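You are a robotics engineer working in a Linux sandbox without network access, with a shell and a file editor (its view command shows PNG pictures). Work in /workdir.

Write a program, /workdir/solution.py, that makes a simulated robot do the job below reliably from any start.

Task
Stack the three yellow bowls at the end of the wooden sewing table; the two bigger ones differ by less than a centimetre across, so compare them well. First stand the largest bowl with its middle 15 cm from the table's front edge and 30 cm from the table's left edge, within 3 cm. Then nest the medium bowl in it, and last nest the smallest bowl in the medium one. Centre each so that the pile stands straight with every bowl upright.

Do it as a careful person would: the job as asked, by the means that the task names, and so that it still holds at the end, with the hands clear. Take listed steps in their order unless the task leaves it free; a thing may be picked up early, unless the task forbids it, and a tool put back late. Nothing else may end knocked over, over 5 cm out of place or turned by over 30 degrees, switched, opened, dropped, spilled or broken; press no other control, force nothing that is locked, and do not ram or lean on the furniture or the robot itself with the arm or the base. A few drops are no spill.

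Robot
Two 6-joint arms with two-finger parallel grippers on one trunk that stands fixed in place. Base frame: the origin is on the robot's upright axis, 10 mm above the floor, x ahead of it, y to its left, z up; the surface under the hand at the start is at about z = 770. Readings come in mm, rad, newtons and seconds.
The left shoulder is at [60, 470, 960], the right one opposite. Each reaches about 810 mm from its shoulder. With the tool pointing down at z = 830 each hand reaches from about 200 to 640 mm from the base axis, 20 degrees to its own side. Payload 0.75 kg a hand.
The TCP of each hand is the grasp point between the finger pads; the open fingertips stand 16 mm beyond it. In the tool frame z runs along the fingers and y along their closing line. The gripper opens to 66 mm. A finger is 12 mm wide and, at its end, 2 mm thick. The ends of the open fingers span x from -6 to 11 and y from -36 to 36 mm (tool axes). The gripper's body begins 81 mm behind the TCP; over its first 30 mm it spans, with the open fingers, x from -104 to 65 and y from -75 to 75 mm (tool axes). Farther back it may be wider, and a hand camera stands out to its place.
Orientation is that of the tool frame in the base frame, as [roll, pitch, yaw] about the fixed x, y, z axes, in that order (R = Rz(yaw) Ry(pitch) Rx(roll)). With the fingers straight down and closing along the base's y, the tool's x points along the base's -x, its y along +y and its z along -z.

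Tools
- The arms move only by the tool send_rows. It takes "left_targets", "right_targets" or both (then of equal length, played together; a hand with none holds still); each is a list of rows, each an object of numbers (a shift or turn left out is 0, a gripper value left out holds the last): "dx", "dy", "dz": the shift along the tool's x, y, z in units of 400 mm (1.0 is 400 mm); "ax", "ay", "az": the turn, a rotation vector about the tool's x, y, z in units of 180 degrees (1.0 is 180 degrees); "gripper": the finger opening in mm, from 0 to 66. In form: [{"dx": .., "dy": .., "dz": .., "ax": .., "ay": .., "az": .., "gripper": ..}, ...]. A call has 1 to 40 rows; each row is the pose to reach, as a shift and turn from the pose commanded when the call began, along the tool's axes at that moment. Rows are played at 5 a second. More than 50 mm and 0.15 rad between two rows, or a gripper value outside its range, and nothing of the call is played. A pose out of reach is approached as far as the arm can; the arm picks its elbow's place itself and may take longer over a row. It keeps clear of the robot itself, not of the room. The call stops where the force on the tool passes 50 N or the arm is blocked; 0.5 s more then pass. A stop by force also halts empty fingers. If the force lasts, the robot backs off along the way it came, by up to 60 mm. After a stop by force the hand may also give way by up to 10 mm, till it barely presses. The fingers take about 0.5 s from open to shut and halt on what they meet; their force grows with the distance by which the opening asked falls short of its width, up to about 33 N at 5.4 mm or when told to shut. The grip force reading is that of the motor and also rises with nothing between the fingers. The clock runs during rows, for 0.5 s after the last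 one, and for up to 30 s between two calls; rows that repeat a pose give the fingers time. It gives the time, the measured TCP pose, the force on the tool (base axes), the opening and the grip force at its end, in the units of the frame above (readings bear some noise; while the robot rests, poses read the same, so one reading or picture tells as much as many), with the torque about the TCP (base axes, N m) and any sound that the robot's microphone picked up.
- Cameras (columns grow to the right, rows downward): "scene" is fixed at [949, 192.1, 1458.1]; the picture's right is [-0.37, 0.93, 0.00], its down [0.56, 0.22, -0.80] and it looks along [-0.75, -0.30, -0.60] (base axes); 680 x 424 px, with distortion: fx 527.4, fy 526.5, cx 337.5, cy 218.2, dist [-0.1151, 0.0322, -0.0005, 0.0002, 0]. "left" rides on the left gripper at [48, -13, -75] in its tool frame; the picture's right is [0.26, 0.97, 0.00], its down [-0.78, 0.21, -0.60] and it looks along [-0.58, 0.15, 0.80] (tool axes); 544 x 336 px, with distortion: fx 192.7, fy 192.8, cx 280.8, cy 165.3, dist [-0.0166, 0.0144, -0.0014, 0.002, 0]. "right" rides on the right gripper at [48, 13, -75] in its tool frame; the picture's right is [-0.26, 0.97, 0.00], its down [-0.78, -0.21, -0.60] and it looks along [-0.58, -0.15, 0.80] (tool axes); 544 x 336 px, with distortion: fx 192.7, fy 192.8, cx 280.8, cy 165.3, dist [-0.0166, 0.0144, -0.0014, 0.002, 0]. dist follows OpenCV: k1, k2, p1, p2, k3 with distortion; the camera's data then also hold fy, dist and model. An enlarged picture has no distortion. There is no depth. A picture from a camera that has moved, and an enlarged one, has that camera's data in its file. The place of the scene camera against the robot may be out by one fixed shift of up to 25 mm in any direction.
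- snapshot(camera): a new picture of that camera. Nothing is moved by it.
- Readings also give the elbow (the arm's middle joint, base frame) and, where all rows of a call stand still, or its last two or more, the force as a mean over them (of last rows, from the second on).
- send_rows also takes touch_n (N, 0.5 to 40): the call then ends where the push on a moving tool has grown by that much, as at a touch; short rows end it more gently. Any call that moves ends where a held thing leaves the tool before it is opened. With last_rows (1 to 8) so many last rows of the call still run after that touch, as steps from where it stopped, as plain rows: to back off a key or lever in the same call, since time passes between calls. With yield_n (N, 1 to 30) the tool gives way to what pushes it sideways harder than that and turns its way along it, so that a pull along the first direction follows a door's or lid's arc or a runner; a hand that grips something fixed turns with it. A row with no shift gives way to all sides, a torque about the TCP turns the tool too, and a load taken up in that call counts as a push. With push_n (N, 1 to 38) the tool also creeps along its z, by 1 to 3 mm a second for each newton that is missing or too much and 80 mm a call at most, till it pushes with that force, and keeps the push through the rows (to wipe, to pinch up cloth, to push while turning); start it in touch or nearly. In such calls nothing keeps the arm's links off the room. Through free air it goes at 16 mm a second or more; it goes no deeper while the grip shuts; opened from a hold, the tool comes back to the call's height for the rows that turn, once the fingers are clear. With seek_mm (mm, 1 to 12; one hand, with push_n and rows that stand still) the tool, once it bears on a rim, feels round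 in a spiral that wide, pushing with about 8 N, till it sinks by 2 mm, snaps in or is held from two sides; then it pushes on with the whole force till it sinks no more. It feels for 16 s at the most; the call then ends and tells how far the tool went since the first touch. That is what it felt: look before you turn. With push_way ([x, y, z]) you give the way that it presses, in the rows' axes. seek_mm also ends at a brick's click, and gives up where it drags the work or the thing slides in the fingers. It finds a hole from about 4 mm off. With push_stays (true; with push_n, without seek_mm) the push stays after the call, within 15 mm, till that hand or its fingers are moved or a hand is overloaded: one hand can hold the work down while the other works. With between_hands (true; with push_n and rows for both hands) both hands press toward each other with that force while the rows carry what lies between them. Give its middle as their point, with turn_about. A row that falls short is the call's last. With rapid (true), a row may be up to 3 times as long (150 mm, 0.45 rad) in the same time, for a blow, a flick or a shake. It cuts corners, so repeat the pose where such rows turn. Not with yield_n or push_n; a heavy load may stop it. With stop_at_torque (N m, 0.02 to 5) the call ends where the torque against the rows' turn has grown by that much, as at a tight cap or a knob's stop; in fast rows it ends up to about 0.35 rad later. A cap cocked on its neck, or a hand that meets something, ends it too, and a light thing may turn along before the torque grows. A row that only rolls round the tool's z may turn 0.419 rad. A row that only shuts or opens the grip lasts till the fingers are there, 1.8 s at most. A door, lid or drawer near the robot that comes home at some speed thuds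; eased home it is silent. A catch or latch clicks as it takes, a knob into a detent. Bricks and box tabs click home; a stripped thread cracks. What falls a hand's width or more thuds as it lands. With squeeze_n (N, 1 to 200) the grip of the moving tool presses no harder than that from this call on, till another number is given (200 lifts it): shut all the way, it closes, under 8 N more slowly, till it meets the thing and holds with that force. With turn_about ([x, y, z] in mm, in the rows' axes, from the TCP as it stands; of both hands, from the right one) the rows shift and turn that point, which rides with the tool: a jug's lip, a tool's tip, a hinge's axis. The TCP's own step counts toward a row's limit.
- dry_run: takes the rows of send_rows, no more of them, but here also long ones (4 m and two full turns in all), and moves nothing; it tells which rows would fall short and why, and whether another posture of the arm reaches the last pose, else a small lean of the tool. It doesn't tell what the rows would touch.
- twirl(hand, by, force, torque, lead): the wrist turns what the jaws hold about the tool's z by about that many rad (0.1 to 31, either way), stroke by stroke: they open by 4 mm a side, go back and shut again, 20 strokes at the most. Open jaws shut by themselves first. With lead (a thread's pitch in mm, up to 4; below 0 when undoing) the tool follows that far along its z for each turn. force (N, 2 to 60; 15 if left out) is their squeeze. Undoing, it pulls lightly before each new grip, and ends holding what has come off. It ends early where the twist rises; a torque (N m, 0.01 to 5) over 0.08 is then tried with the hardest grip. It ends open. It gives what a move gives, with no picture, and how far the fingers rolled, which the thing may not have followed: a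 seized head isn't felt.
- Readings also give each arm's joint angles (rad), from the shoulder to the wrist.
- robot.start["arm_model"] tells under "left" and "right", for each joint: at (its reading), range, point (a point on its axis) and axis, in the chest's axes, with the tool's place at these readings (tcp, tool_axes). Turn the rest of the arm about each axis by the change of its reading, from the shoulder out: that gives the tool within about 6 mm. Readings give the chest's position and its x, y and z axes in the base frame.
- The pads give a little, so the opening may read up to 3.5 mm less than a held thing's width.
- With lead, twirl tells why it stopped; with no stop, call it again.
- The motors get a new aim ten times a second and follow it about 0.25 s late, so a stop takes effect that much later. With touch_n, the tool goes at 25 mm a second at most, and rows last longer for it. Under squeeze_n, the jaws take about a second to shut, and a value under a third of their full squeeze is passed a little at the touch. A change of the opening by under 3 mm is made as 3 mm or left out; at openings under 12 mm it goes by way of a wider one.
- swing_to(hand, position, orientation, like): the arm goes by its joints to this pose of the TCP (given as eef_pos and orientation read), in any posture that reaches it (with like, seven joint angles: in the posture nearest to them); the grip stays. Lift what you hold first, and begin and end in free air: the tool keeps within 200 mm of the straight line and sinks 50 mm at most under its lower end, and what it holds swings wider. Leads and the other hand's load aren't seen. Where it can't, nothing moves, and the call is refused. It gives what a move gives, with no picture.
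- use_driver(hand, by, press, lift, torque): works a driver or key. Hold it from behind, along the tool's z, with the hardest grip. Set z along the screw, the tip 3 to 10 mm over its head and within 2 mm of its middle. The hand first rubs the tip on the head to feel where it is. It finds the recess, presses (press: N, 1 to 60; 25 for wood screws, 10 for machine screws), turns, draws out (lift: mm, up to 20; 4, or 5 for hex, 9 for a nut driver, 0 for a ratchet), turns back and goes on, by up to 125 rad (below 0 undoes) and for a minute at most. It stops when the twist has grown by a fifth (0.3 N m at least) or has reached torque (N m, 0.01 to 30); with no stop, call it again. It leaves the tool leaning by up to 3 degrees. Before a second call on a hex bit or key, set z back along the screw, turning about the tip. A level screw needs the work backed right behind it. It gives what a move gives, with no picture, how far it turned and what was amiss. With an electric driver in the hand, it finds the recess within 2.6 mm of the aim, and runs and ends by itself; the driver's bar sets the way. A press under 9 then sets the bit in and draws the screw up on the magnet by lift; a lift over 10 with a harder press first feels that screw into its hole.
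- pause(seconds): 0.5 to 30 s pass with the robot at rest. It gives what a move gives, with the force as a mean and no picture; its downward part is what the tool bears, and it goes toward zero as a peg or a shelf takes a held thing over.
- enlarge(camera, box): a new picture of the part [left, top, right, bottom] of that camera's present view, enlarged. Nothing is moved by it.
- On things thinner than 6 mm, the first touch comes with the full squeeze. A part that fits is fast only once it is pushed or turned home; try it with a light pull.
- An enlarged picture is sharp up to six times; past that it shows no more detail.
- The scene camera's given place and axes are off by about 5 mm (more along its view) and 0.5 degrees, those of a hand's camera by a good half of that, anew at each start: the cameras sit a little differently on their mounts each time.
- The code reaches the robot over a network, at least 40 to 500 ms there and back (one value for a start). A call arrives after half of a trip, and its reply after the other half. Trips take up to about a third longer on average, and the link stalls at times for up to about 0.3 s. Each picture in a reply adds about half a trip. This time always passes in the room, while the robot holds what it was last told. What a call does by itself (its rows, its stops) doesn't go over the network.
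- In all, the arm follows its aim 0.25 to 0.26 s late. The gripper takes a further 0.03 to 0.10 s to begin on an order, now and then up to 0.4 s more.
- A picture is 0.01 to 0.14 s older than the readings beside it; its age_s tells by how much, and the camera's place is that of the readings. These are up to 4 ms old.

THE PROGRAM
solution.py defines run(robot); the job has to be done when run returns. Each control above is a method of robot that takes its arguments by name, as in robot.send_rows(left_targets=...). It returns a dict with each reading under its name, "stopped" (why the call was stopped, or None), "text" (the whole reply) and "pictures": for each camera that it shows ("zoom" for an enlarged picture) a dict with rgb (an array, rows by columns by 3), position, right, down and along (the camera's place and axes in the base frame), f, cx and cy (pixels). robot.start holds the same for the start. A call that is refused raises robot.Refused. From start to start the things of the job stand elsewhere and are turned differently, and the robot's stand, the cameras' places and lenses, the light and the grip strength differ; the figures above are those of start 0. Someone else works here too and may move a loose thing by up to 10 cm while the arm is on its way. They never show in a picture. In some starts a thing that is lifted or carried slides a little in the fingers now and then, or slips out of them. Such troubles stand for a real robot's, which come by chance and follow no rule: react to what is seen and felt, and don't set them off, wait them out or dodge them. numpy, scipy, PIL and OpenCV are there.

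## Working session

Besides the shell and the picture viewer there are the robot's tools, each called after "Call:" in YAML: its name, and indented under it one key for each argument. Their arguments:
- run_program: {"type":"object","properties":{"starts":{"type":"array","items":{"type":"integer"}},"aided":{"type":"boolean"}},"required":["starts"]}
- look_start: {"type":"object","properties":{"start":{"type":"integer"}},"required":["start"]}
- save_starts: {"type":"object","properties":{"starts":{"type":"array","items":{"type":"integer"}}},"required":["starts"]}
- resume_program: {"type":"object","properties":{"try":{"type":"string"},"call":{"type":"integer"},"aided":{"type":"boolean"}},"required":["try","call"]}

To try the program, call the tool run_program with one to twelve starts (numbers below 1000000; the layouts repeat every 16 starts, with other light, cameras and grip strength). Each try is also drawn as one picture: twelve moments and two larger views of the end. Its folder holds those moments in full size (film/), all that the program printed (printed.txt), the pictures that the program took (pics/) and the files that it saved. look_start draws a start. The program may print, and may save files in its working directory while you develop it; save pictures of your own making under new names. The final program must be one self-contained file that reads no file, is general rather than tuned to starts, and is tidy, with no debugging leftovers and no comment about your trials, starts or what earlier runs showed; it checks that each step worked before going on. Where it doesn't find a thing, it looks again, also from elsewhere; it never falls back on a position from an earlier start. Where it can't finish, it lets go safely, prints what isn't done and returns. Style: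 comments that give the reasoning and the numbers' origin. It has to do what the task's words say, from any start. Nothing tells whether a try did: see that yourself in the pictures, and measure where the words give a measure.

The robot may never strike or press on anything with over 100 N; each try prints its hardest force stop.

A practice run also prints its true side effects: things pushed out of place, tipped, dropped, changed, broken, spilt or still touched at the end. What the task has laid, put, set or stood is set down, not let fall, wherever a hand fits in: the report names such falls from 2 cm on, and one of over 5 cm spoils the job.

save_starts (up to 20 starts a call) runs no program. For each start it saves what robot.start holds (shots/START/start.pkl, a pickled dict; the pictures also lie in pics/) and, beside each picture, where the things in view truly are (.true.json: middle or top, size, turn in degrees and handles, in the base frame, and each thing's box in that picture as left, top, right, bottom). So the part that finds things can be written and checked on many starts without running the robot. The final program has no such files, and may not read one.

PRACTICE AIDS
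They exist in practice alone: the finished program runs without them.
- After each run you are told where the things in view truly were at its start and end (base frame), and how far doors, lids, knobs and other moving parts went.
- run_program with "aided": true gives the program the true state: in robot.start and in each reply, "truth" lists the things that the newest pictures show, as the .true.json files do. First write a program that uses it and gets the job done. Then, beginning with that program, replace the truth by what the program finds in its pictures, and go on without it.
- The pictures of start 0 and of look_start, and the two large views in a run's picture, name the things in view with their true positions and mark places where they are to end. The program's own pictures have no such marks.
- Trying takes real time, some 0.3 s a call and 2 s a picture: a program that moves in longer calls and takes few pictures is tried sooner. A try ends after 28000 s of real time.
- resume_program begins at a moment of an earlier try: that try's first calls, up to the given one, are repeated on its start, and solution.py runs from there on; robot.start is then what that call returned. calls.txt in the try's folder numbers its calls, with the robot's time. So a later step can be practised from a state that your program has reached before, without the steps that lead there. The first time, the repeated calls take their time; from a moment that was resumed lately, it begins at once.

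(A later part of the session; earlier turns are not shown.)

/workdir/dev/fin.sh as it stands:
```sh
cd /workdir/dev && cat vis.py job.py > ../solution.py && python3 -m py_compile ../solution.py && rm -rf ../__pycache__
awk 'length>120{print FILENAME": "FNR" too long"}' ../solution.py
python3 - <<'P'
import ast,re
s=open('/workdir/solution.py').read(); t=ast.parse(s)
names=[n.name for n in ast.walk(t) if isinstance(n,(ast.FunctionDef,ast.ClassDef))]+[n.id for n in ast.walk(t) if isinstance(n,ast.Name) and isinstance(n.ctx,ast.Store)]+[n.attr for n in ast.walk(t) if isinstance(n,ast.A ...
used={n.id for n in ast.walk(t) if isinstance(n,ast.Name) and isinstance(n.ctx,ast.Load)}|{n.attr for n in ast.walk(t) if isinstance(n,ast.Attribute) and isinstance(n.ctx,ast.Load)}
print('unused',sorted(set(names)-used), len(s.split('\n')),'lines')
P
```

```bash
cd /workdir; cat runs/058_start602/log.txt | cut -c1-200 | sed -n 151,330p | grep -v "fit close_up"
```

```text
151 t349 r release<release n5 at [ 530 -211  862] err [ 0.4 -2.6 -0.8] w16.2 F[8 3 5]   
152 t351 r release<release n8 at [ 530 -212  907] err [-0.3  0.1 -4.7] w15.8 F[-4 -3 -9]   
      TRUE s [ 474 -204  813] tilt 0 foot 780 R 55.75
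T120 [554, -136, 822] 54 118 -> [474, -204, 813] 0
154 t354 l park<take_stock n12 at [ 152  232 1035] err [ 1.6  2.3 -5. ] w65.9 F[-2 12 -6]   
155 t356 r park<take_stock n7 at [ 508 -223  990] err [ 0.1  0.4 -0.2] w15.8 F[ -3  -3 -10]   
156 t359 r park<take_stock n13 at [ 320 -443 1045] err [-0.3 -2.8  5.5] w65.9 F[13  2  4]   
160 t364 l park<take_stock n18 at [ 249  636 1030] err [-1.3 -4.1 -9.7] w65.9 F[-8 -8 -6]   
161 t367 r park<take_stock n12 at [ 150 -232 1036] err [ 0.2 -1.8 -3.4] w65.9 F[ -4 -11  -6]   
164 t370 l park<take_stock n10 at [ 320  441 1039] err [-0.3  1.3 -1. ] w65.9 F[-12   3  -6]   
165 t374 r park<take_stock n18 at [ 248 -637 1029] err [ -2.3   3.1 -10.5] w65.9 F[-8  9 -6]   
169 t379 l examine<_e n17 at [ 406   52 1005] err [ 0.7 -0.3 -6.5] w65.9 F[-15  19  -8]   
171 t382 l park<examine n14 at [ 151  231 1042] err [1.  0.8 2.5] w65.9 F[  5 -12   4]   
   171 fit examine [420.3 -11.6 867.4] R72.2 axis [-14.4 -84.3  51.8] d [-11.  -32.6  17. ] m0.94 s1.00
      stock [([420, -12], 72.2, 0, True)]
177 t392 r set_upright<_run n28 at [401  -3 997] err [  1.4  -4.  -15.7] w65.9 F[-12 -18  -7]   
   178 fit sight [417.1  -7.2 866.1] R72.2 tilt [-12.8 -46.4] d [-3.2  4.4 -1.3] m0.99 s0.80 l err [3.4 3.7 8.4]
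183 t393 r set_upright<_run n3 at [415  26 967] err [-2.2 -0.1 -0. ] w65.9 F[-14 -19  -4]   
   184 fit sight [418.4  -6.6 864.4] R72.2 tilt [-10.7 -46.1] d [ 1.3  0.6 -1.7] m0.96 s0.82 l err [3.2 4.1 5.8]
189 t396 r settle<set_upright n7 at [434  52 914] err [ 0.2  0.9 -1.5] w65.9 F[-16 -22  -2]   
190 t402 r set_upright<_run n5 at [436  53 909] err [ 1.8  1.  -5.1] w7.2 F[6 8 3]   
191 t407 r set_upright<_run n23 at [385   9 886] err [ 2.   0.  -1.4] w7.9 F[-18 -27  -8]   
      TRUE l [357 -45 835] tilt 21 foot 790 R 73.25
      TRUE m [359 -47 841] tilt 20 foot 798 R 69.5
193 t409 r release<release n5 at [385   9 886] err [-0.6  0.4 -0.1] w15.8 F[ -9 -14  -3]   
194 t411 r release<release n8 at [384   8 943] err [-0.6 -1.1  7.4] w15.8 F[-4 -6  1]  REACH 
      TRUE l [355 -58 825] tilt 0 foot 780 R 73.25
      TRUE m [355 -58 831] tilt 1 foot 788 R 69.5
T-50 [474, -204, 813] 0 -100 -> [474, -204, 813] 0
196 t412 r park<take_stock n5 at [378  -2 954] err [  1.3   1.8 -35.7] w15.8 F[ 1  3 -8]  REACH 
Setback 175 the right arm fell short (no reason given)
197 t414 r park<take_stock n4 at [371 -12 993] err [-0.8 -0.9  3.2] w15.8 F[ 2  4 -6]   
198 t418 r park<take_stock n20 at [ 322 -441 1046] err [ 1.5 -1.1  5.9] w65.9 F[13  2  4]   
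   200 fit find_cocked [362.3 -65.5 867.1] R74.0 tilt [0. 0.] d [-0.1 -0.3  0. ] m0.96 s1.00 l err [ 7.3 -7.5 -0.8]
      stock [([362, -65], 75.4, 1, False), ([483, -213], 57.1, 0, False)]
203 t424 r pick<tip n10 at [ 408 -258  956] err [-2.2 -3.  -6. ] w43.9 F[-12  -8  -3]   
   204 fit seek [ 479.9 -197.3  840.5] R57.1 tilt [-0.3  0.7] d [-3.6 15.2 -6.6] m0.99 s0.84
205 t426 r pick<tip n7 at [ 425 -228  876] err [ 1.8  1.1 -1.2] w43.9 F[1 1 6]   
   206 fit sight [ 475.  -196.1  842.4] R57.1 tilt [-0.2 -0.1] d [-4.5  0.4  1.7] m0.97 s0.80 s err [ 1.1  7.9 -3.5]
207 t428 r pick<tip n5 at [ 427 -224  842] err [-0.   0.   1.6] w43.9 F[5 2 6]   
   208 fit sight [ 473.1 -196.3  842.6] R57.1 tilt [-0.4  0.1] d [-1.8 -0.1  0.4] m0.95 s0.78 s err [-0.7  7.7 -3.3]
209 t430 r pick<tip n5 at [ 426 -224  841] err [-0.8  0.1 -0.8] w3.6 F[-3 -3  3]   
210 t431 r pick<tip n5 at [ 425 -225  866] err [-1.6 -1.  -5.3] w3.6 F[ -2  -2 -13]   
      TRUE s [ 469 -200  837] tilt 1 foot 804 R 55.75
   211 fit load [ 470.6 -191.5  864.2] R57.1 tilt [-0.8  1.1] d [-0.2 -0.   0.4] m0.93 s0.52 s err [ 2.   7.8 -5.7]
      depth 14
212 t433 r tip<_run n4 at [ 470 -182  886] err [ 1.1 -0.4  3.4] w3.6 F[-16 -12  -4]   
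Setback 70 harness
227 t435 r put_back<_run n2 at [ 470 -182  886] err [0. 0. 0.] w3.6 F[-16 -13  -5]   
228 t436 r put_back<_run n5 at [ 432 -233  883] err [-0.1  1.2 -3.1] w3.2 F[15 11 -6]   
229 t438 r put_back<_run n7 at [ 432 -232  845] err [0.3 0.5 3.7] w3.2 F[4 2 4]   
      TRUE s [ 473 -202  817] tilt 2 foot 784 R 55.75
231 t441 r release<release n5 at [ 432 -233  845] err [-0.5 -0.3 -0.1] w16.6 F[3 1 1]   
232 t444 r release<release n8 at [ 429 -235  896] err [1.5 1.8 1.3] w16.6 F[ -4  -2 -10]   
      TRUE s [ 471 -202  813] tilt 0 foot 780 R 55.75
   234 fit find_cocked [368.3 -46.8 867.1] R74.0 tilt [0. 0.] d [0.1 0.2 0. ] m0.98 s1.00 l err [13.3 11.2 -0.8]
      stock [([368, -47], 73.7, 1, False), ([484, -189], 55.7, 0, False)]
240 t450 r pick<stand n16 at [294  35 864] err [ -56.7  179.4 -109.9] w44.6 F[ -8 -18   0]   
Setback: the right arm fell short (no reason given).
241 t453 r park<take_stock n10 at [277   2 988] err [-1.1  1.5 -1.3] w44.6 F[ -2  -2 -10]   
242 t458 r park<take_stock n22 at [ 319 -439 1035] err [-1.2  1.  -4.7] w65.9 F[-11   0  -8]   
      TRUE l [322  91 825] tilt 0 foot 780 R 73.25
      TRUE m [321  91 831] tilt 1 foot 788 R 69.5
      stock [([334, 102], 73.9, 1, False), ([483, -189], 55.7, 0, False)]
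247 t463 l pick<stand n19 at [349 200 967] err [-2.4  0.8 -6.4] w43.9 F[-13   8  -4]   
   248 fit seek [324.4  94.1 869.8] R74.0 tilt [ 0.2 -1.7] d [-10.   -7.5   2.8] m1.00 s0.84
249 t465 l pick<stand n6 at [340 172 904] err [1.5 1.5 2.9] w43.9 F[ 4 -1  6]   
   250 fit sight [321.5  91.3 871.6] R74.0 tilt [-0.5  0.6] d [-3.  -1.1  0.1] m0.95 s0.78 l err [-0.1 -0.1  3.7]
251 t467 l pick<stand n6 at [334 161 860] err [ 0.   0.6 -1.4] w43.9 F[ 4 -3  7]   
   252 fit sight [320.8  91.2 872.7] R74.0 tilt [-1.2  0.9] d [-0.6 -0.3  1.4] m0.90 s0.61 l err [-0.3 -0.5  4.8]
253 t473 l pick<stand n5 at [333 160 860] err [-0.5 -0.5 -0.5] w7.2 F[ 2 -2  7]   
254 t474 l pick<stand n2 at [331 164 861] err [-2.4  3.1 -6.7] w7.2 F[  3  -2 -14]   
      TRUE l [325  98 825] tilt 0 foot 780 R 73.25
      TRUE m [325  98 832] tilt 0 foot 790 R 69.5
   255 fit load [326.3  96.3 875. ] R74.0 tilt [ 0.2 -0.4] d [-0.3  1.2  1.1] m0.93 s0.33 l err [ 1.1 -1.4  7.1]
      depth 30
257 t482 l carry_low<stand n35 at [372  20 866] err [1.7 0.1 0. ] w7.6 F[-13  20  -6]   
      TRUE l [416 -27 826] tilt 2 foot 782 R 73.25
      TRUE m [416 -27 833] tilt 2 foot 790 R 69.5
   258 fit load [416.7 -31.9 874.9] R74.0 tilt [ 0.9 -1.4] d [-1.2  0.5  1.5] m0.87 s0.37 l err [ 0.  -3.8  6. ]
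      depth 27
259 t483 l settle<stand n2 at [370  22 862] err [-0.3  0.5 -6.9] w7.2 F[ 16 -22  -8]   
260 t484 l settle<stand n2 at [370  22 865] err [-0.7  1.4 -3.5] w7.6 F[ 16 -23  -9]   
261 t485 l settle<stand n2 at [370  22 868] err [-0.1  0.6 -0.7] w7.6 F[  3  -4 -14]   
262 t486 l stand<step n3 at [372  20 869] err [ 1.1 -0.9  9.2] w7.6 F[0 0 0]   
      TRUE l [417 -28 831] tilt 1 foot 786 R 73.25
      TRUE m [416 -28 838] tilt 1 foot 796 R 69.5
264 t488 l release<release n5 at [372  18 869] err [ 0.5 -1.6  0. ] w15.5 F[ 1 -1  0]   
265 t490 l release<release n8 at [368  22 925] err [ 0.3 -1.6  6.2] w15.5 F[ -1   3 -10]   
266 t492 l park<take_stock n6 at [358  38 990] err [ 0.8 -0.5  0.4] w15.5 F[ -1   1 -10]   
267 t495 l park<take_stock n13 at [ 151  235 1045] err [1.  4.7 5.5] w65.9 F[  6 -11   5]   
      TRUE l [419 -30 825] tilt 0 foot 780 R 73.25
      TRUE m [419 -30 831] tilt 1 foot 788 R 69.5
   269 fit find_cocked [432.1 -19.3 867.1] R74.0 tilt [0. 0.] d [-0.   0.1  0. ] m0.99 s1.00 l err [13.1 10.7 -0.8]
      stock [([432, -19], 73.8, 1, False), ([483, -189], 55.7, 0, False)]
272 t501 r pick<nest n11 at [ 412 -236  957] err [ 0.8 -5.2 -2.9] w43.9 F[-12  -8  -3]   
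   273 fit seek [ 474.8 -199.3  841.6] R56.1 tilt [0.9 1.9] d [ -8.7 -10.1  -3.9] m1.00 s0.91
274 t503 r pick<nest n7 at [ 422 -227  883] err [2.  2.  3.1] w43.9 F[4 2 7]   
   275 fit sight [ 471.3 -196.1  843.6] R56.1 tilt [-0.1  0.2] d [-4.5  0.9  0.7] m1.00 s0.81 s err [ 0.4  5.7 -1.7]
276 t505 r pick<nest n6 at [ 423 -224  840] err [-1.  -0.3 -1.6] w43.9 F[2 1 6]   
   277 fit sight [ 469.5 -196.   843.4] R56.1 tilt [-0.2  0.8] d [-1.8  0.1 -0.3] m0.97 s0.76 s err [-1.4  5.6 -2. ]
278 t507 r pick<nest n5 at [ 423 -223  840] err [ 0.2  0.3 -0.3] w3.6 F[5 2 6]   
279 t508 r pick<nest n5 at [ 422 -225  864] err [-1.6 -1.6 -5.3] w3.6 F[ -2  -2 -15]   
      TRUE s [ 470 -207  838] tilt 0 foot 805 R 55.75
   280 fit load [ 470.1 -201.4  867.3] R56.1 tilt [-0.1  0.7] d [-0.3 -0.3  0.1] m0.98 s0.56 s err [ 0.1  5.2 -3.1]
      depth 19
281 t510 r carry_low<nest n4 at [ 458 -185  873] err [0.4 0.3 2.1] w3.6 F[-15 -12  -3]   
      TRUE s [ 504 -162  846] tilt 1 foot 813 R 55.75
   282 fit load [ 502.6 -157.8  878.5] R56.1 tilt [-0.7 -1.2] d [-0.7 -0.1  0.2] m0.93 s0.55 s err [-1.   4.9  0.2]
      depth 20
283 t512 r nest<step n5 at [ 457 -184  950] err [-1.2  0.2 -2.2] w3.6 F[ -3  -2 -12]   
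284 t514 r nest<step n9 at [384 -65 955] err [ 0.9 -0.8  1.3] w3.2 F[-14 -18  -8]   
      TRUE s [421 -31 924] tilt 2 foot 891 R 55.75
   285 fit load [420.1 -26.1 956. ] R56.1 tilt [0.7 0.9] d [-0.5 -0.1 -0. ] m0.79 s0.57 s err [-1.4  4.4 -0.3]
      depth 18
   285 fit nest [420.8 -22.6 865.1] R74.0 tilt [0. 0.] d [1.8 3.5 0.3] m1.00 s0.29 l err [ 1.8  7.4 -2.8]
286 t516 r settle<nest n4 at [384 -63 927] err [-1.2 -1.3  0.8] w3.2 F[3 4 4]   
      TRUE s [421 -29 897] tilt 1 foot 864 R 55.75
   287 fit load [420.1 -24.  928.3] R56.1 tilt [0.6 0.2] d [-0.7  0.   0.2] m0.83 s0.57 s err [-1.2  4.9 -1.1]
      depth 18
   287 fit nest [419.7 -22.5 864.7] R74.0 tilt [0. 0.] d [-1.1  0.1 -0.4] m1.00 s0.25 l err [ 0.7  7.5 -3.2]
288 t518 r settle<nest n5 at [384 -61 892] err [0.8 0.7 0.7] w3.2 F[2 2 4]   
289 t520 r settle<nest n6 at [385 -59 869] err [ 0.3  0.7 -0.6] w3.2 F[-14 -17  -4]   
      TRUE s [422 -27 837] tilt 4 foot 804 R 55.75
291 t522 r release<release n5 at [385 -59 870] err [0.3 0.5 0.6] w16.6 F[-12 -13  -3]   
292 t524 r release<release n8 at [383 -61 919] err [ 1.4  0.9 -0.7] w16.6 F[-1 -2 -9]   
293 t526 r park<take_stock n6 at [370 -79 991] err [-0.5 -1.2  1.2] w16.6 F[ -2  -2 -10]   
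294 t529 r park<take_stock n16 at [ 320 -440 1041] err [-0.1  0.1  1.6] w65.9 F[12  2  4]   
      TRUE l [418 -31 825] tilt 0 foot 780 R 73.25
      TRUE m [418 -31 831] tilt 1 foot 788 R 69.5
      TRUE s [421 -28 828] tilt 1 foot 795 R 55.75
      stock [([431, -20], 73.6, 2, False)]
Done: the three bowls stand nested at their place.
```

```bash
cd /workdir; sed -n 280,378p dev/job.py
```

```text
            arm.move(arm.position + rise * (UP + 0.3 * arm.homeward(arm.position)), step=15)
        if np.linalg.norm(place - arm.position) > 30 or degrees_between(arm.axes[:, 1], axes[:, 1]) > 20:
            arm.move(place, axes, WIDE)

    def scene_view(self):
        view = View(self.robot.snapshot(camera="scene")["pictures"]["scene"])
        view.position += self.scene_shift
        view.learn_wood(self.table)
        return view

    def close_up(self, scene, bowl, others):
        """A bowl as measured in an enlarged picture, with any that is cocked in it, and whether that is sure.

        The picture tells radii a few tenths of a millimetre apart.
        """
        pixels = scene.project(bowl.surface())
        half = min(0.85 * np.ptp(pixels, axis=0).max() / scene.size[1], 0.5) * scene.size
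        middle = np.clip((pixels.max(0) + pixels.min(0)) / 2, half, scene.size - half)
        box = np.r_[middle - half, middle + half].astype(int).tolist()
        view = View(self.robot.enlarge(camera="scene", box=box)["pictures"]["zoom"], scene.wood)
        view.position += self.scene_shift
        for other in others:
            if apart(other.centre, self.eye) < apart(bowl.centre, self.eye):
                view.hide(other.surface(), 8)
        # Close in from outside, since the inner rims of a pile look much like an outline, too.
        bowl = bowl.changed(on_table(bowl, 0.1)[2])
        for _ in range(2):
            bowl = fit_bowl(view, bowl, on_table(bowl, 0.04))
        bowl.holds, straight = count_nested(view, bowl, self.radii[2]) if self.radii else (0, True)
        if self.radii and apart(bowl.centre, self.goal) < 100 and bowl.holds < 2 and bowl.match > 0.65:
            if cocked := find_cocked(view, bowl, *self.radii[:2]):
                return [cocked.sunk_in, cocked], True
        # From aslant, a bowl on its side can pass for a standing one: every other setback raises the bar.
        least_match = (0.8, 0.93, 0.8, 1.0)[len(self.setbacks) % 4]
        return [bowl], straight and bowl.match > least_match and bowl.seen > 0.5

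    def overview(self, arm, x, y):
        """A picture from high up, looking between the open fingers along the table toward the other arm."""
        axes = arm.facing(BACK, 0, unit([0, -0.1 * arm.side, 1]))
        arm.move(np.array([x, y, self.table + 370]), axes, WIDE)
        return arm.look(self.table)

    def examine(self, doubt):
        """Look down on what may be a bowl; gives it, standing or tipped, or None."""
        arm = self.nearest_arm(doubt)
        pose = arm.pointing_pose(doubt.centre, 150 + 20 * self.variation)
        if not pose:
            return None
        arm.move(*pose, WIDE)
        view = arm.look(self.table)
        self.park(arm)
        patches = [patch for patch in round_patches(view, self.table) if apart(patch.centre, doubt.centre) < 70]
        foot = flat((patches + [doubt])[0].centre) + self.table * UP
        # A hand can't tell the two big bowls apart. With a size between theirs, the other one decides.
        sizes = [np.mean(self.radii[:2]), self.radii[2]] if self.radii else [doubt.radius]
        # Whether it stands, leans or lies on the table, the middle of its round belly is 0.8 radii up.
        attitudes = [(UP, 0.8)] + [(tilted(way, degrees), height) for way in doubt.spokes(12)
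                                   for degrees, height in ((24, 0.8), (TIPPED, 0.8), (TIPPED, 0.8 + PERCH))]
        fits = guesses = [Bowl(foot + size * (height * UP + (HEIGHT - 0.8) * axis), size, axis)
                          for size in sizes for axis, height in attitudes]
        for spread in (12, 5):
            fits = [fit_bowl(view, fit, from_hand(view, fit, spread)) for fit in fits]
        # A wrong size fits as well, but at a wrong height. In a near tie, the bowl stands.
        merits = [fit.score - abs(fit.centre - guess.centre)[2] / 400 - 0.04 * fit.askew
                  for fit, guess in zip(fits, guesses)]
        bowl = fits[np.argmax(merits)]
        if bowl.match < 0.75 or bowl.seen < 0.5 or patterned(view, bowl):
            return None
        # Of a standing bowl, the scene camera has the better measure, if it got the size right.
        if not bowl.askew and doubt.match > 0.55 and abs(doubt.radius / bowl.radius - 1) < 0.07:
            bowl.centre, bowl.holds = doubt.centre, doubt.holds
        return bowl

    def take_stock(self):
        """The bowls on the table, the pile or else the largest first; or one that is tipped, alone."""
        def new(bowl, known):
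            return all(apart(bowl.centre, other.centre) > other.radius + 20 for other in known)

        def count():
            return sum(1 + bowl.holds for bowl in bowls)

        # An arm may hide a bowl, or part of one: look again with the arms elsewhere.
        bowls, doubts, examined = [], [], []
        for choice in range(3):
            if count() < 3:
                for arm in self.arms:
                    self.park(arm, choice)
                scene = self.scene_view()
                for bowl in sorted(find_bowls(scene, self.table), key=lambda bowl: apart(bowl.centre, self.eye)):
                    if new(bowl, bowls):
                        found, sure = self.close_up(scene, bowl, bowls)
                        (bowls if sure else doubts).extend(found)
        # The hands look at what is left in doubt, into the pile, and for what the scene camera can't see.
        doubts = sorted(doubts, key=lambda bowl: -bowl.match) + [bowl for bowl in bowls if bowl.holds]
        lookouts = [(arm, y * arm.side) for y in (240, 400) for arm in self.arms]
        while count() < 3 and (doubts or lookouts):
            if not doubts:
                arm, y = lookouts.pop(0)
                found = find_bowls(self.overview(arm, 380, y), self.table)
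```

```bash
cd /workdir; sh dev/fin.sh; wc -l solution.py; cat dev/vis.py | sed -n 1,330p
```

```text
unused ['_', '__init__', 'run'] 1148 lines
1147 solution.py
"""Stand the largest of three bowls at a given place on the table and nest the other two in it.

Seeing: the bowls share one shape, so the outline of that shape is fitted to the pictures. The
scene camera compares their sizes, hand and scene cameras together find the table's corner, and the
hand cameras steer the last centimetres, since the arms' own readings are some millimetres out.

Handling: the bowls are wider than the gripper opens, so each is pinched by its wall.

Every step starts from a fresh look at the table and does whatever is due next. That look is also
the check of the step before, and it deals with a bowl that has been moved or has slipped: one that
lies on its side is set upright, and one that sits cocked in the pile is lifted out and nested anew.

Lengths are in mm, and in the base frame unless said otherwise.
"""
import cv2
import numpy as np
from scipy.ndimage import gaussian_filter1d, maximum_filter1d
from scipy.optimize import least_squares

UP, BACK = np.array([0.0, 0.0, 1.0]), np.array([-1.0, 0.0, 0.0])

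# The task's place for the pile, from the table's front and left edges.
FROM_FRONT, FROM_LEFT = 150.0, 300.0
# How far off a pile of one, two and three bowls may stand before it is set right. The task allows
# 30 mm; a good 10 are kept for the error of the place itself, and each nesting may nudge it by 4.
LEEWAY = (10.0, 14.0, 18.0)

# The bowls' silhouette from rim to foot, as (radius, height), in rim radii. Sizes are measured.
PROFILE = np.array([(1.0, 0.0), (0.962, -0.15), (0.925, -0.37), (0.873, -0.60), (0.753, -0.84),
                    (0.553, -1.02), (0.413, -1.10), (0.41, -1.18)])
HEIGHT = -PROFILE[-1, 1]
WALL = 0.045                # thickness at the rim, in rim radii
LEAN = np.radians(14)       # of the wall below the rim: the first stretch of PROFILE
TIPPED = 54.0               # tilt of a bowl that lies on its belly and the edge of its foot, in degrees
PERCH = 0.55                # how much higher it lies when it is cocked in a bigger bowl, in rim radii
FLOORS = (0.13, 0.195)      # foot of the nested medium and small bowl over the table, in large radii

# The gripper in tool axes. The fingertips stand TIP beyond the TCP; FINGER and KNUCKLE are hulls
# round one shut finger, as the hand's camera shows it.
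TIP = 16.0
FINGER = np.array([(6, 0, 16), (6, 2, 16), (-6, 0, 16), (22, 15, -35), (-19, 0, -50), (22, 0, -50)])
KNUCKLE = np.array([(21, 5, -38), (21, 36, -38), (28, 5, -52), (28, 38, -52), (-30, 5, -60), (0, 70, -70)])
BODY = np.array([(-104, 0, -81), (-35, 75, -81), (35, 75, -81), (-35, -75, -81), (35, -75, -81)])
DECK_FRONT, DECK_TOP = 180.0, 890.0     # the plate that carries the arms

# Finger openings: all the way; 20 mm of play on either side of a wall; just clear of a wall.
WIDE, APPROACH, AJAR = 66.0, 44.0, 16.0
# How far below the rim the fingertips pinch: as deep as the wall is straight; less for a bowl that
# goes into another, where the outer finger is in the way; on the full pile, above the small rim.
DEEP, SHALLOW, BRIM = 26.0, 18.0, 8.0
# Carrying heights: clear of flat things on the table; just off the table, for a short way.
LIFT, SKIM = 30.0, 8.0


class Setback(Exception):
    """A step did not go as planned; the job goes on from a fresh look."""


# ------------------------------------------------------------------------------------ geometry

def unit(v):
    v = np.asarray(v, float)
    return v / (np.linalg.norm(v, axis=-1, keepdims=True) + 1e-12)


def flat(v):
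    return np.asarray(v, float) * [1, 1, 0]


def apart(a, b):
    """Distance as seen from above."""
    return np.linalg.norm(flat(a - b), axis=-1)


def distance_to_segment(points, a, b):
    share = np.clip((points - a) @ (b - a) / ((b - a) @ (b - a) + 1e-9), 0, 1)
    return np.linalg.norm(points - a - np.multiply.outer(share, b - a), axis=-1)


def rotation(vector):
    return cv2.Rodrigues(np.asarray(vector, float))[0]


def rotation_vector(matrix):
    return cv2.Rodrigues(np.ascontiguousarray(matrix))[0].ravel()


def degrees_between(a, b):
    return np.degrees(np.arccos(np.clip(unit(a) @ unit(b), -1, 1)))


def turn_onto(a, b):
    """The least rotation that takes direction a to direction b."""
    return rotation(unit(np.cross(a, b)) * np.radians(degrees_between(a, b)))


def tilted(way, degrees):
    return np.cos(np.radians(degrees)) * UP + np.sin(np.radians(degrees)) * way


def uphill(axis):
    """The steepest way up in the plane at right angles to the axis."""
    return unit(UP - axis[2] * axis)


def square_to(axis):
    """Two unit vectors at right angles to the axis and to each other."""
    a = unit(np.cross(axis, [1, 0, 0] if abs(axis[0]) < 0.8 else [0, 1, 0]))
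    return a, np.cross(axis, a)


class Bowl:
    """A bowl, given by the middle and the radius of its rim and by the way its mouth faces."""

    def __init__(self, centre, radius, axis=UP, sunk_in=None):
        self.centre, self.radius, self.axis = np.array(centre, float), float(radius), unit(axis)
        self.holds = 0              # how many bowls are nested in it
        self.sunk_in = sunk_in      # the bowl in which it is cocked, and which hides its lower part
        # Of a bowl fitted to a picture: the share of its outline in view, the share of that which
        # lies on an edge, and the fit's merit, by which rival fits are compared.
        self.seen = self.match = self.score = 0.0

    @property
    def middle(self):
        return self.centre - HEIGHT / 2 * self.radius * self.axis

    @property
    def askew(self):
        """Tilted by more than a camera's error accounts for."""
        return degrees_between(self.axis, UP) > 12

    @property
    def tipped(self):
        """Tilted past the balance on its foot."""
        return degrees_between(self.axis, UP) > 38

    def spokes(self, count):
        a, b = square_to(self.axis)
        angles = np.arange(count)[:, None] * 2 * np.pi / count
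        return np.cos(angles) * a + np.sin(angles) * b

    def surface(self):
        rings = PROFILE[:, 0, None, None] * self.spokes(48) + PROFILE[:, 1, None, None] * self.axis
        return self.centre + self.radius * rings.reshape(-1, 3)

    def changed(self, change):
        """The bowl after a change: shift (3 numbers), rotation vector (3) and relative growth (1)."""
        axis = rotation(change[3:6]) @ self.axis
        return Bowl(self.centre + change[:3], self.radius * (1 + change[6]), axis, self.sunk_in)


# A fit may vary a bowl along "freedoms": changes, each as large as one standard deviation.

def shifts(*vectors):
    return [np.r_[v, 0, 0, 0, 0] for v in vectors]


def turns(bowl, pivot, degrees, axes=np.eye(3)):
    return [np.r_[np.cross(w, bowl.centre - pivot), w, 0] for w in np.radians(degrees) * np.asarray(axes)]


def on_table(bowl, growth):
    """A bowl that stands on the table may slide, and grow upward by this share."""
    return shifts([10, 0, 0], [0, 10, 0]) + [growth * np.r_[0, 0, HEIGHT * bowl.radius, 0, 0, 0, 1]]


def from_hand(view, bowl, spread):
    """A hand's camera is some mm and about 3 degrees from where it is read; the bowl seems as far out."""
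    freedoms = shifts(*spread * np.eye(3)) + turns(bowl, view.position, 3)
    if bowl.askew:
        freedoms += turns(bowl, bowl.middle, 10, [UP])
    return freedoms


# -------------------------------------------------------------------------------------- seeing

class View:
    """A picture with its camera. Colours are logarithms, so that shade leaves "yellow" unchanged."""

    def __init__(self, picture, wood=None):
        self.position = np.array(picture["position"], float)
        self.axes = np.array([picture[k] for k in ("right", "down", "along")], float)
        self.focal = np.array([picture["f"], picture.get("fy", picture["f"])])
        self.middle = np.array([picture["cx"], picture["cy"]])
        self.distortion = picture.get("dist", np.zeros(5))
        colour = np.log(cv2.GaussianBlur(np.float32(picture["rgb"]), (0, 0), 0.7) + 12)
        light = 0.25 * colour[..., 0] + 0.75 * colour[..., 1]
        self.maps = np.dstack([light - colour[..., 2], light, np.ones_like(light)])
        self.size = np.array(light.shape[::-1])
        self.wood, self.wood_light = wood, None

    def project(self, points):
        local = (np.asarray(points, float) - self.position) @ self.axes.T
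        depth = np.maximum(local[..., 2], 1.0)
        x, y = local[..., 0] / depth, local[..., 1] / depth
        k1, k2, p1, p2, k3 = self.distortion
        # The limits keep points far outside the picture from folding back into it.
        r2 = np.minimum(x * x + y * y, 4.0)
        radial = 1 + r2 * (k1 + r2 * (k2 + r2 * k3)) + 2 * np.clip(p1 * y + p2 * x, -0.02, 0.02)
        return np.stack([x * radial + p2 * r2, y * radial + p1 * r2], -1) * self.focal + self.middle

    def sample(self, points):
        """Yellowness, brightness and visibility at a two-dimensional array of points in the room."""
        pixels = np.float32(np.clip(self.project(points), -1e4, 1e4))
        values = cv2.remap(self.maps, pixels, None, cv2.INTER_LINEAR)
        return values[..., 0], values[..., 1], values[..., 2] > 0.99

    def learn_wood(self, table):
        """Take the table's colour, against the camera's cast, from the stretch within the arms' reach."""
        grid = np.stack(np.meshgrid(np.arange(320, 620, 15.0), np.arange(-500, 220, 15.0), [table]), -1)
        yellow, light, seen = self.sample(grid[:, :, 0])
        if not seen.any():
            raise Setback("the table is not in view")
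        bright = seen & (light > np.median(light[seen]) - 0.3)      # leaves out arms and shadows
        self.wood, self.wood_light = np.percentile(yellow[bright], 40), np.median(light[bright])

    def hide(self, points, margin):
        """Count what lies behind the hull of these points, and so many pixels round it, as unseen."""
        hull = cv2.convexHull(np.int32(np.clip(self.project(points), -1e4, 1e4)))
        seen = self.maps[..., 2].copy()
        cv2.fillConvexPoly(seen, hull, 0)
        cv2.polylines(seen, [hull], True, 0, 2 * margin)
        self.maps = np.dstack([self.maps[..., :2], seen])


def outline(bowl, eye, count=72):
    """Evenly spaced points of the bowl's silhouette as seen from the eye, and their outward normals."""
    sight = unit(bowl.centre - eye)
    surface = bowl.surface()
    rays = surface - eye
    image = rays @ np.transpose(square_to(sight)) / np.maximum(rays @ sight, 1.0)[:, None]
    hull = cv2.convexHull(np.float32(image), returnPoints=False).ravel()
    loop = surface[np.append(hull, hull[0])]
    lengths = np.linalg.norm(np.cross(np.diff(loop, axis=0), unit(loop[1:] - eye)), axis=1)
    way = np.append(0, np.cumsum(lengths))
    marks = (np.arange(count) + 0.5) * way[-1] / count
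    side = np.searchsorted(way, marks) - 1
    points = np.stack([np.interp(marks, way, loop[:, k]) for k in range(3)], 1)
    normals = unit(np.cross(loop[side] - eye, loop[side + 1] - eye))
    return points, normals * np.sign(normals @ (eye - surface.mean(0)))[:, None]


def near_rim(bowl, eye, count=72):
    """The stretch of rim that crosses the silhouette: points, normals and the rim's apparent width."""
    spokes = bowl.spokes(count)
    points = bowl.centre + bowl.radius * (1 - WALL / 2) * spokes
    back = unit(eye - points)
    keep = ((back * (spokes - np.tan(LEAN) * bowl.axis)).sum(1) > 0.1) & (back @ bowl.axis > 0.1)
    normals = unit(np.cross(np.cross(bowl.axis, spokes), back))
    return points[keep], normals[keep], (normals * spokes).sum(1)[keep] * WALL * bowl.radius


def evidence(view, bowl, offsets):
    """How much (0 to 1) the picture looks like a bowl's edge at these offsets across its outline.

    Gives the outline's points and normals, and that strength and the visibility for each offset.
    """
    def across(points, normals, shift):
        return view.sample(points[:, None] + (offsets + shift[:, None])[..., None] * normals[:, None])

    def pixel(points):
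        return np.linalg.norm(points - view.position, axis=1) / view.focal[0]

    def usual_yellow(*distances):
        yellow, _, seen = view.sample(edge + np.multiply.outer(distances, edge_normals))
        return np.median(np.append(yellow[seen], view.wood))

    def rate(step, yellow):
        return np.maximum(step, 0) / (np.abs(step) + 0.45 * contrast) * np.clip(3 * (yellow - wood) / contrast, 0, 1)

    # Bowl and wood may be much alike, so steps are rated against their contrast at this very place.
    # The limits keep the grey floor from passing for wood, and the wood's grain for an edge.
    edge, edge_normals = outline(bowl, view.position)
    wood = np.clip(usual_yellow(10, 20), view.wood - 0.12, view.wood)
    contrast = np.clip(usual_yellow(-10, -20) - wood, 0.2, 0.45)

    # The silhouette is where the yellow ends; an edge with more yellow beyond it counts less.
    gap = np.maximum(1.5 * pixel(edge), 0.8)
    y_in, l_in, seen_in = across(edge, edge_normals, -gap)
    y_out, l_out, seen_out = across(edge, edge_normals, gap)
    within = np.maximum(y_in, across(edge, edge_normals, -gap - 4)[0])
    beyond = np.maximum(across(edge, edge_normals, gap + 1.5)[0], across(edge, edge_normals, gap + 3)[0])
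    strength = rate(y_in - y_out + 0.4 * np.abs(l_in - l_out), within)
    strength *= 1 - 0.4 * np.clip((beyond - wood) / np.maximum(within - wood, 0.1), 0, 1)
    seen = seen_in & seen_out

    # The near rim is a pale line between the outside and the inside of the bowl.
    rim, rim_normals, width = near_rim(bowl, view.position)
    if len(rim):
        gap = np.maximum(2.0 * pixel(rim), width)
        (y0, l0, s0), (y1, l1, _), (y2, l2, s2) = (across(rim, rim_normals, k * gap) for k in (-1, 0, 1))
        inner, outer = (l1 - y1) - (l0 - y0), (l1 - y1) - (l2 - y2)
        ridge = np.minimum(0.6 * inner + 0.4 * outer, 3 * np.minimum(inner, outer) + contrast / 3)
        strength = np.vstack([strength, rate(ridge, np.maximum(y0, y2))])
        seen = np.vstack([seen, s0 & s2])
    points = np.vstack([edge, rim])
    if bowl.sunk_in:
        seen[points[:, 2] < bowl.sunk_in.centre[2]] = False
    return points, np.vstack([edge_normals, rim_normals]), strength * seen, seen


def fit_bowl(view, guess, freedoms):
    """Vary the guess along its freedoms until its outline lies on the picture's edges."""
    freedoms = np.transpose(freedoms)
    count = freedoms.shape[1]
    state, spread = np.zeros(count), np.eye(count)
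    draws = np.vstack([np.zeros(count), np.random.default_rng(0).normal(size=(600, count))])
    # Coarse to fine, down to the 2 mm by which the rims are out of round.
    for blur in (5.0, 3.5, 2.5, 1.8, 1.8):
        bowl = guess.changed(freedoms @ state)
        offsets = np.arange(-8 * blur, 8 * blur, 0.5)
        points, normals, strength, seen = evidence(view, bowl, offsets)
        levers = points - bowl.centre
        slope = np.c_[normals, np.cross(levers, normals), (levers * normals).sum(1)] @ freedoms
        peaks = strength * (strength == maximum_filter1d(strength, 9, axis=1)) * (strength > 0.15)
        rows = np.arange(len(points))
        step = np.zeros(count)
        if blur > 2:
            # The best of many scattered poses, so as not to catch on the nearest false edge.
            merit = gaussian_filter1d(maximum_filter1d(peaks, int(2 * blur) * 2 + 1, axis=1), blur, axis=1)
            steps = draws @ np.linalg.cholesky(spread).T
            columns = np.clip((steps @ slope.T - offsets[0]) * 2, 0, len(offsets) - 1).astype(int)
            step = steps[np.argmax(merit[rows, columns].sum(1) - 0.25 * ((state + steps) ** 2).sum(1))]
        for _ in range(8):
            # Least squares, each point being drawn to the strong edges near it.
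            miss = offsets - (slope @ step)[:, None]
            pull = peaks ** 2 * np.exp(-0.5 * (miss / blur) ** 2)
            total = pull.sum(1) + 1e-9
            weight = total / (total + 0.05) / (2 * blur) ** 2
            gradient = slope.T @ (weight * (pull * miss).sum(1) / total) - state - step
```

```bash
cd /workdir; cat dev/vis.py | sed -n 331,700p
```

```text
            step = step + np.linalg.solve(slope.T @ (slope * weight[:, None]) + np.eye(count), gradient)
        state = state + step
        spread = np.linalg.inv(slope.T @ slope / len(slope) / (0.7 * blur) ** 2 + np.eye(count))
    bowl = guess.changed(freedoms @ state)
    visible = seen[rows, np.abs(miss).argmin(1)]
    bowl.seen = visible.mean()
    if visible.sum() > 5:
        bowl.match = ((peaks * (np.abs(miss) < 2.8)).max(1) > 0.25)[visible].mean()
        bowl.score = (peaks * np.exp(-0.5 * (miss / 2.5) ** 2)).max(1)[visible].mean() - 0.004 * state @ state
    return bowl


def round_patches(view, table):
    """First guesses: places over the table where a disc of a bowl's size is yellow and its border is not."""
    xs, ys, radii = (a.ravel() for a in np.meshgrid(np.arange(200, 700, 10), np.arange(-560, 460, 10), [54, 63, 72]))
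    sink = 0.3 * radii      # seen aslant, the silhouette's middle lies about this far below the rim's
    middles = np.c_[xs, ys, table + HEIGHT * radii - sink]
    sight = unit(middles - view.position)
    a = unit(np.cross(sight, view.axes[0]))
    angles = np.arange(20)[:, None] * np.pi / 10
    rings = (np.cos(angles) * a[:, None] + np.sin(angles) * np.cross(sight, a)[:, None]) * radii[:, None, None]

    def level(share):
        yellow, _, seen = view.sample(middles[:, None] + share * rings)
        return np.clip((yellow - view.wood - 0.05) / 0.2, 0, 1) * seen

    score = (0.7 * level(0.8) + 0.3 * level(0.6) - 0.7 * level(1.15)).mean(1)
    patches = []
    while score.max() > 0.35 and len(patches) < 6:
        best = np.argmax(score)
        patches.append(Bowl(middles[best] + sink[best] * UP, radii[best]))
        score[apart(middles, middles[best]) < radii[best] + 25] = 0
    return patches


def patterned(view, bowl):
    """Whether the yellow is broken up from point to point, as on checked cloth."""
    rings = bowl.centre + bowl.radius * np.array([0.5, 0.65, 0.8])[:, None, None] * bowl.spokes(90)
    yellow, _, seen = view.sample(rings)
    ripple = np.abs(yellow - (np.roll(yellow, 2, 1) + np.roll(yellow, -2, 1)) / 2)
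    return not seen.any() or np.median(ripple[seen]) > 0.12 * (np.median(yellow[seen]) - view.wood)


def find_bowls(view, table):
    """All that may be a bowl on a table of this height, fitted as if it stood upright."""
    fits = [fit_bowl(view, patch, on_table(patch, 0.08)) for patch in round_patches(view, table)]
    return [bowl for bowl in fits if bowl.match > 0.3 and not patterned(view, bowl)]


def count_nested(view, pile, small_radius):
    """How many bowls sit in this one, told by the dark gaps between the rims, and whether they are surely straight.

    Within 2 mm the brightness rises by 0.5 or more from a gap to a rim, and by up to 0.1 on a plain wall.
    """
    def rises(points):
        light = view.sample(points)[1]
        return light[:, 4:] - light[:, :-4]

    spokes = pile.spokes(72)
    facing = spokes @ unit(flat(view.position - pile.centre))
    # A seated medium bowl's rim stands about 5 mm over the large one's, with a sharp dark line between
    # them on the near side. Where the bowl is cocked, the line fades softly into its belly.
    near = pile.centre + pile.radius * (1 - WALL) * spokes[facing > 0.35, None]
    inward = unit(np.cross(view.position - near, np.cross(UP, near - pile.centre)))
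    rise = rises(near + np.arange(-9, 13, 0.5)[:, None] * inward)
    line = np.median(np.minimum(np.maximum.accumulate(-rise, 1), rise).max(1))
    if line < 0.25:
        return 0, True
    # The small bowl sinks out of sight on the near side. If it is level and centred, its rim ends
    # against the dark gap all round the far side, within 8 mm of where it is due.
    centre = pile.centre + (HEIGHT * (small_radius - pile.radius) + FLOORS[1] * pile.radius) * UP
    rise = rises(centre + (small_radius - np.arange(-9, 9, 0.5))[:, None] * spokes[facing < 0.1, None])
    return 1 + int(np.percentile(rise.max(1), 20) > 0.25), line > 0.45


def find_cocked(view, pile, pile_radius, radius):
    """A bowl that is wedged askew in the pile, the low point of its rim just inside the pile's; or None."""
    def fit(bowl):
        return fit_bowl(view, bowl, shifts(*3 * np.eye(3)) + turns(bowl, bowl.centre, 5))

    def own_edges(bowl):
        """Points of the outline that lie on an edge, less those that don't, away from the pile's edges."""
        points, _, strength, seen = evidence(view, bowl, np.arange(-2.5, 3, 0.5))
        gaps = np.linalg.norm(np.cross((points - view.position)[:, None], pile_edges), axis=2).min(1)
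        return np.sign(strength.max(1) - 0.25)[seen.all(1) & (gaps > 7)].sum()

    # The cocked bowl's outline draws the pile's own fit too large.
    pile = fit_bowl(view, pile.changed(on_table(pile, pile_radius / pile.radius - 1)[2]), on_table(pile, 0))
    pile_edges = unit(np.vstack([outline(pile, view.position)[0], near_rim(pile, view.position)[0]]) - view.position)
    fits = []
    for way in pile.spokes(16):
        low_point = pile.centre + 0.93 * pile.radius * way - 10 * UP
        for axis in (tilted(way, degrees) for degrees in (18, 33, 48)):
            fits.append(fit(fit(Bowl(low_point + radius * uphill(axis), radius, axis, sunk_in=pile))))
    bowl = max(fits, key=lambda bowl: bowl.score * min(own_edges(bowl), 15))
    # Mere shading within a straight pile scores about 0.3, and true edges 0.5 and more.
    return bowl if own_edges(bowl) > 10 and bowl.score > 0.42 and bowl.askew else None


def seek_bowl(view, guess):
    """Fit a standing bowl in a hand's picture, where it may appear as much as its own width from the guess."""
    patches = round_patches(view, guess.centre[2] - HEIGHT * guess.radius)
    fits = [guess] + [Bowl(guess.centre + flat(patch.centre - guess.centre), guess.radius)
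                      for patch in patches if apart(patch.centre, guess.centre) < 2 * guess.radius]
    for spread in (12, 5):
        fits = [fit_bowl(view, fit, from_hand(view, fit, spread)) for fit in fits]
    return max(fits, key=lambda fit: fit.score * min(fit.seen, 0.6))


def match_bowls(view, bowls):
    """Pairs of (as seen, as known) for those known bowls that a hand's picture shows well."""
    pairs = [(seek_bowl(view, bowl), bowl) for bowl in bowls if unit(bowl.centre - view.position) @ view.axes[2] > 0.45]

    def distance(bowl):
        return np.linalg.norm(bowl.centre - view.position)

    # A big bowl taken for the small one, or the other way round, would seem a quarter nearer or farther.
    return [(seen, bowl) for seen, bowl in pairs
            if seen.match > 0.6 and seen.seen > 0.55 and abs(distance(seen) / distance(bowl) - 1) < 0.12]


def reconcile(eye, views, matches):
    """Make the hands' views and the scene camera at the eye agree about the bowls.

    Corrects the views, and gives the scale about the eye and the shift that the scene camera's
    findings need. The weights are the stated errors: the scene camera's place up to 25 mm (12 on
    each axis), a hand's 5 mm and 2.5 degrees; a fit is good to 1.5 mm across its line of sight,
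    4 % along it and 2.5 degrees.
    """
    def misfits(x):
        scale, shift = 1 + x[0], x[1:4]
        terms = [x[:1] / 0.03, shift / 12]
        for view, pairs, (offset, turn) in zip(views, matches, x[4:].reshape(-1, 2, 3)):
            terms += [offset / 5, turn / np.radians(2.5)]
            for seen, known in pairs:
                ray = scale * rotation(turn) @ (seen.centre - view.position)
                miss = view.position + offset + ray - (eye + shift + scale * (known.centre - eye))
                terms += [np.cross(miss, unit(ray)) / 1.5, [miss @ ray / (ray @ ray) / 0.04],
                          (rotation(turn) @ seen.axis - UP) / np.radians(2.5)]
        return np.concatenate(terms)

    x = least_squares(misfits, np.zeros(4 + 6 * len(views))).x
    for view, (offset, turn) in zip(views, x[4:].reshape(-1, 2, 3)):
        view.position, view.axes = view.position + offset, view.axes @ rotation(turn).T
    return 1 + x[0], x[1:4]


def find_corner(view, table, bowls):
    """The table's front left corner, the table's x and y axes, and the length seen of the shorter edge."""
    for bowl in bowls:
        if unit(bowl.centre - view.position) @ view.axes[2] > 0.3:
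            view.hide(bowl.surface(), 3)
    # In the plane of the table top, mark where 24 mm of wood end, in front of all bowls or left of them.
    xs, ys = np.meshgrid(np.arange(150, 720, 2.0), np.arange(-300, 560, 2.0), indexing="ij")
    grid = np.dstack([xs, ys, np.full_like(xs, table)])
    in_front, to_left = xs < min(b.centre[0] for b in bowls), ys > max(b.centre[1] for b in bowls)
    borders = []
    for axis, (outward, border) in enumerate(((np.array([-4, 0, 0]), in_front), (np.array([0, 4, 0]), to_left))):
        (y_in, l_in, seen_in), (y_out, l_out, seen_out) = view.sample(grid - outward), view.sample(grid + outward)
        step = y_in - y_out + 0.4 * np.abs(l_in - l_out)
        border &= seen_in & seen_out & (step > 0.15) & (step == maximum_filter1d(step, 7, axis=axis))
        for inward in (2, 4, 6):
            yellow, light, _ = view.sample(grid - inward * outward)
            border &= (yellow > view.wood - 0.2) & (light > view.wood_light - 0.5)
        borders.append(grid[border])

    def best_line(points, normal):
        """Offset and length of the fullest line; a point stands for 2 mm, and the blur leaves a fifth."""
        votes = gaussian_filter1d(np.histogram(points @ normal, np.arange(-500.5, 1000))[0] * 10.0, 2)
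        return np.argmax(votes) - 500, votes.max()

    # The two edges are at right angles, and the robot faces the table to within 20 degrees.
    axes = max((rotation(yaw * UP).T[:2] for yaw in np.radians(np.arange(-20, 20, 0.25))),
               key=lambda normals: sum(length for _, length in map(best_line, borders, normals)))
    lines = list(map(best_line, borders, axes))
    corner = table * UP
    for axis, (offset, _), sign in zip(axes, lines, (-1, 1)):
        # From beyond an edge, the wood ends at the underside of the 30 mm thick top.
        overhang = max(sign * (view.position @ axis - offset), 0)
        corner = corner + axis * (offset - sign * overhang * 30 / (view.position[2] - table))
    return corner, axes, min(length for _, length in lines)
```

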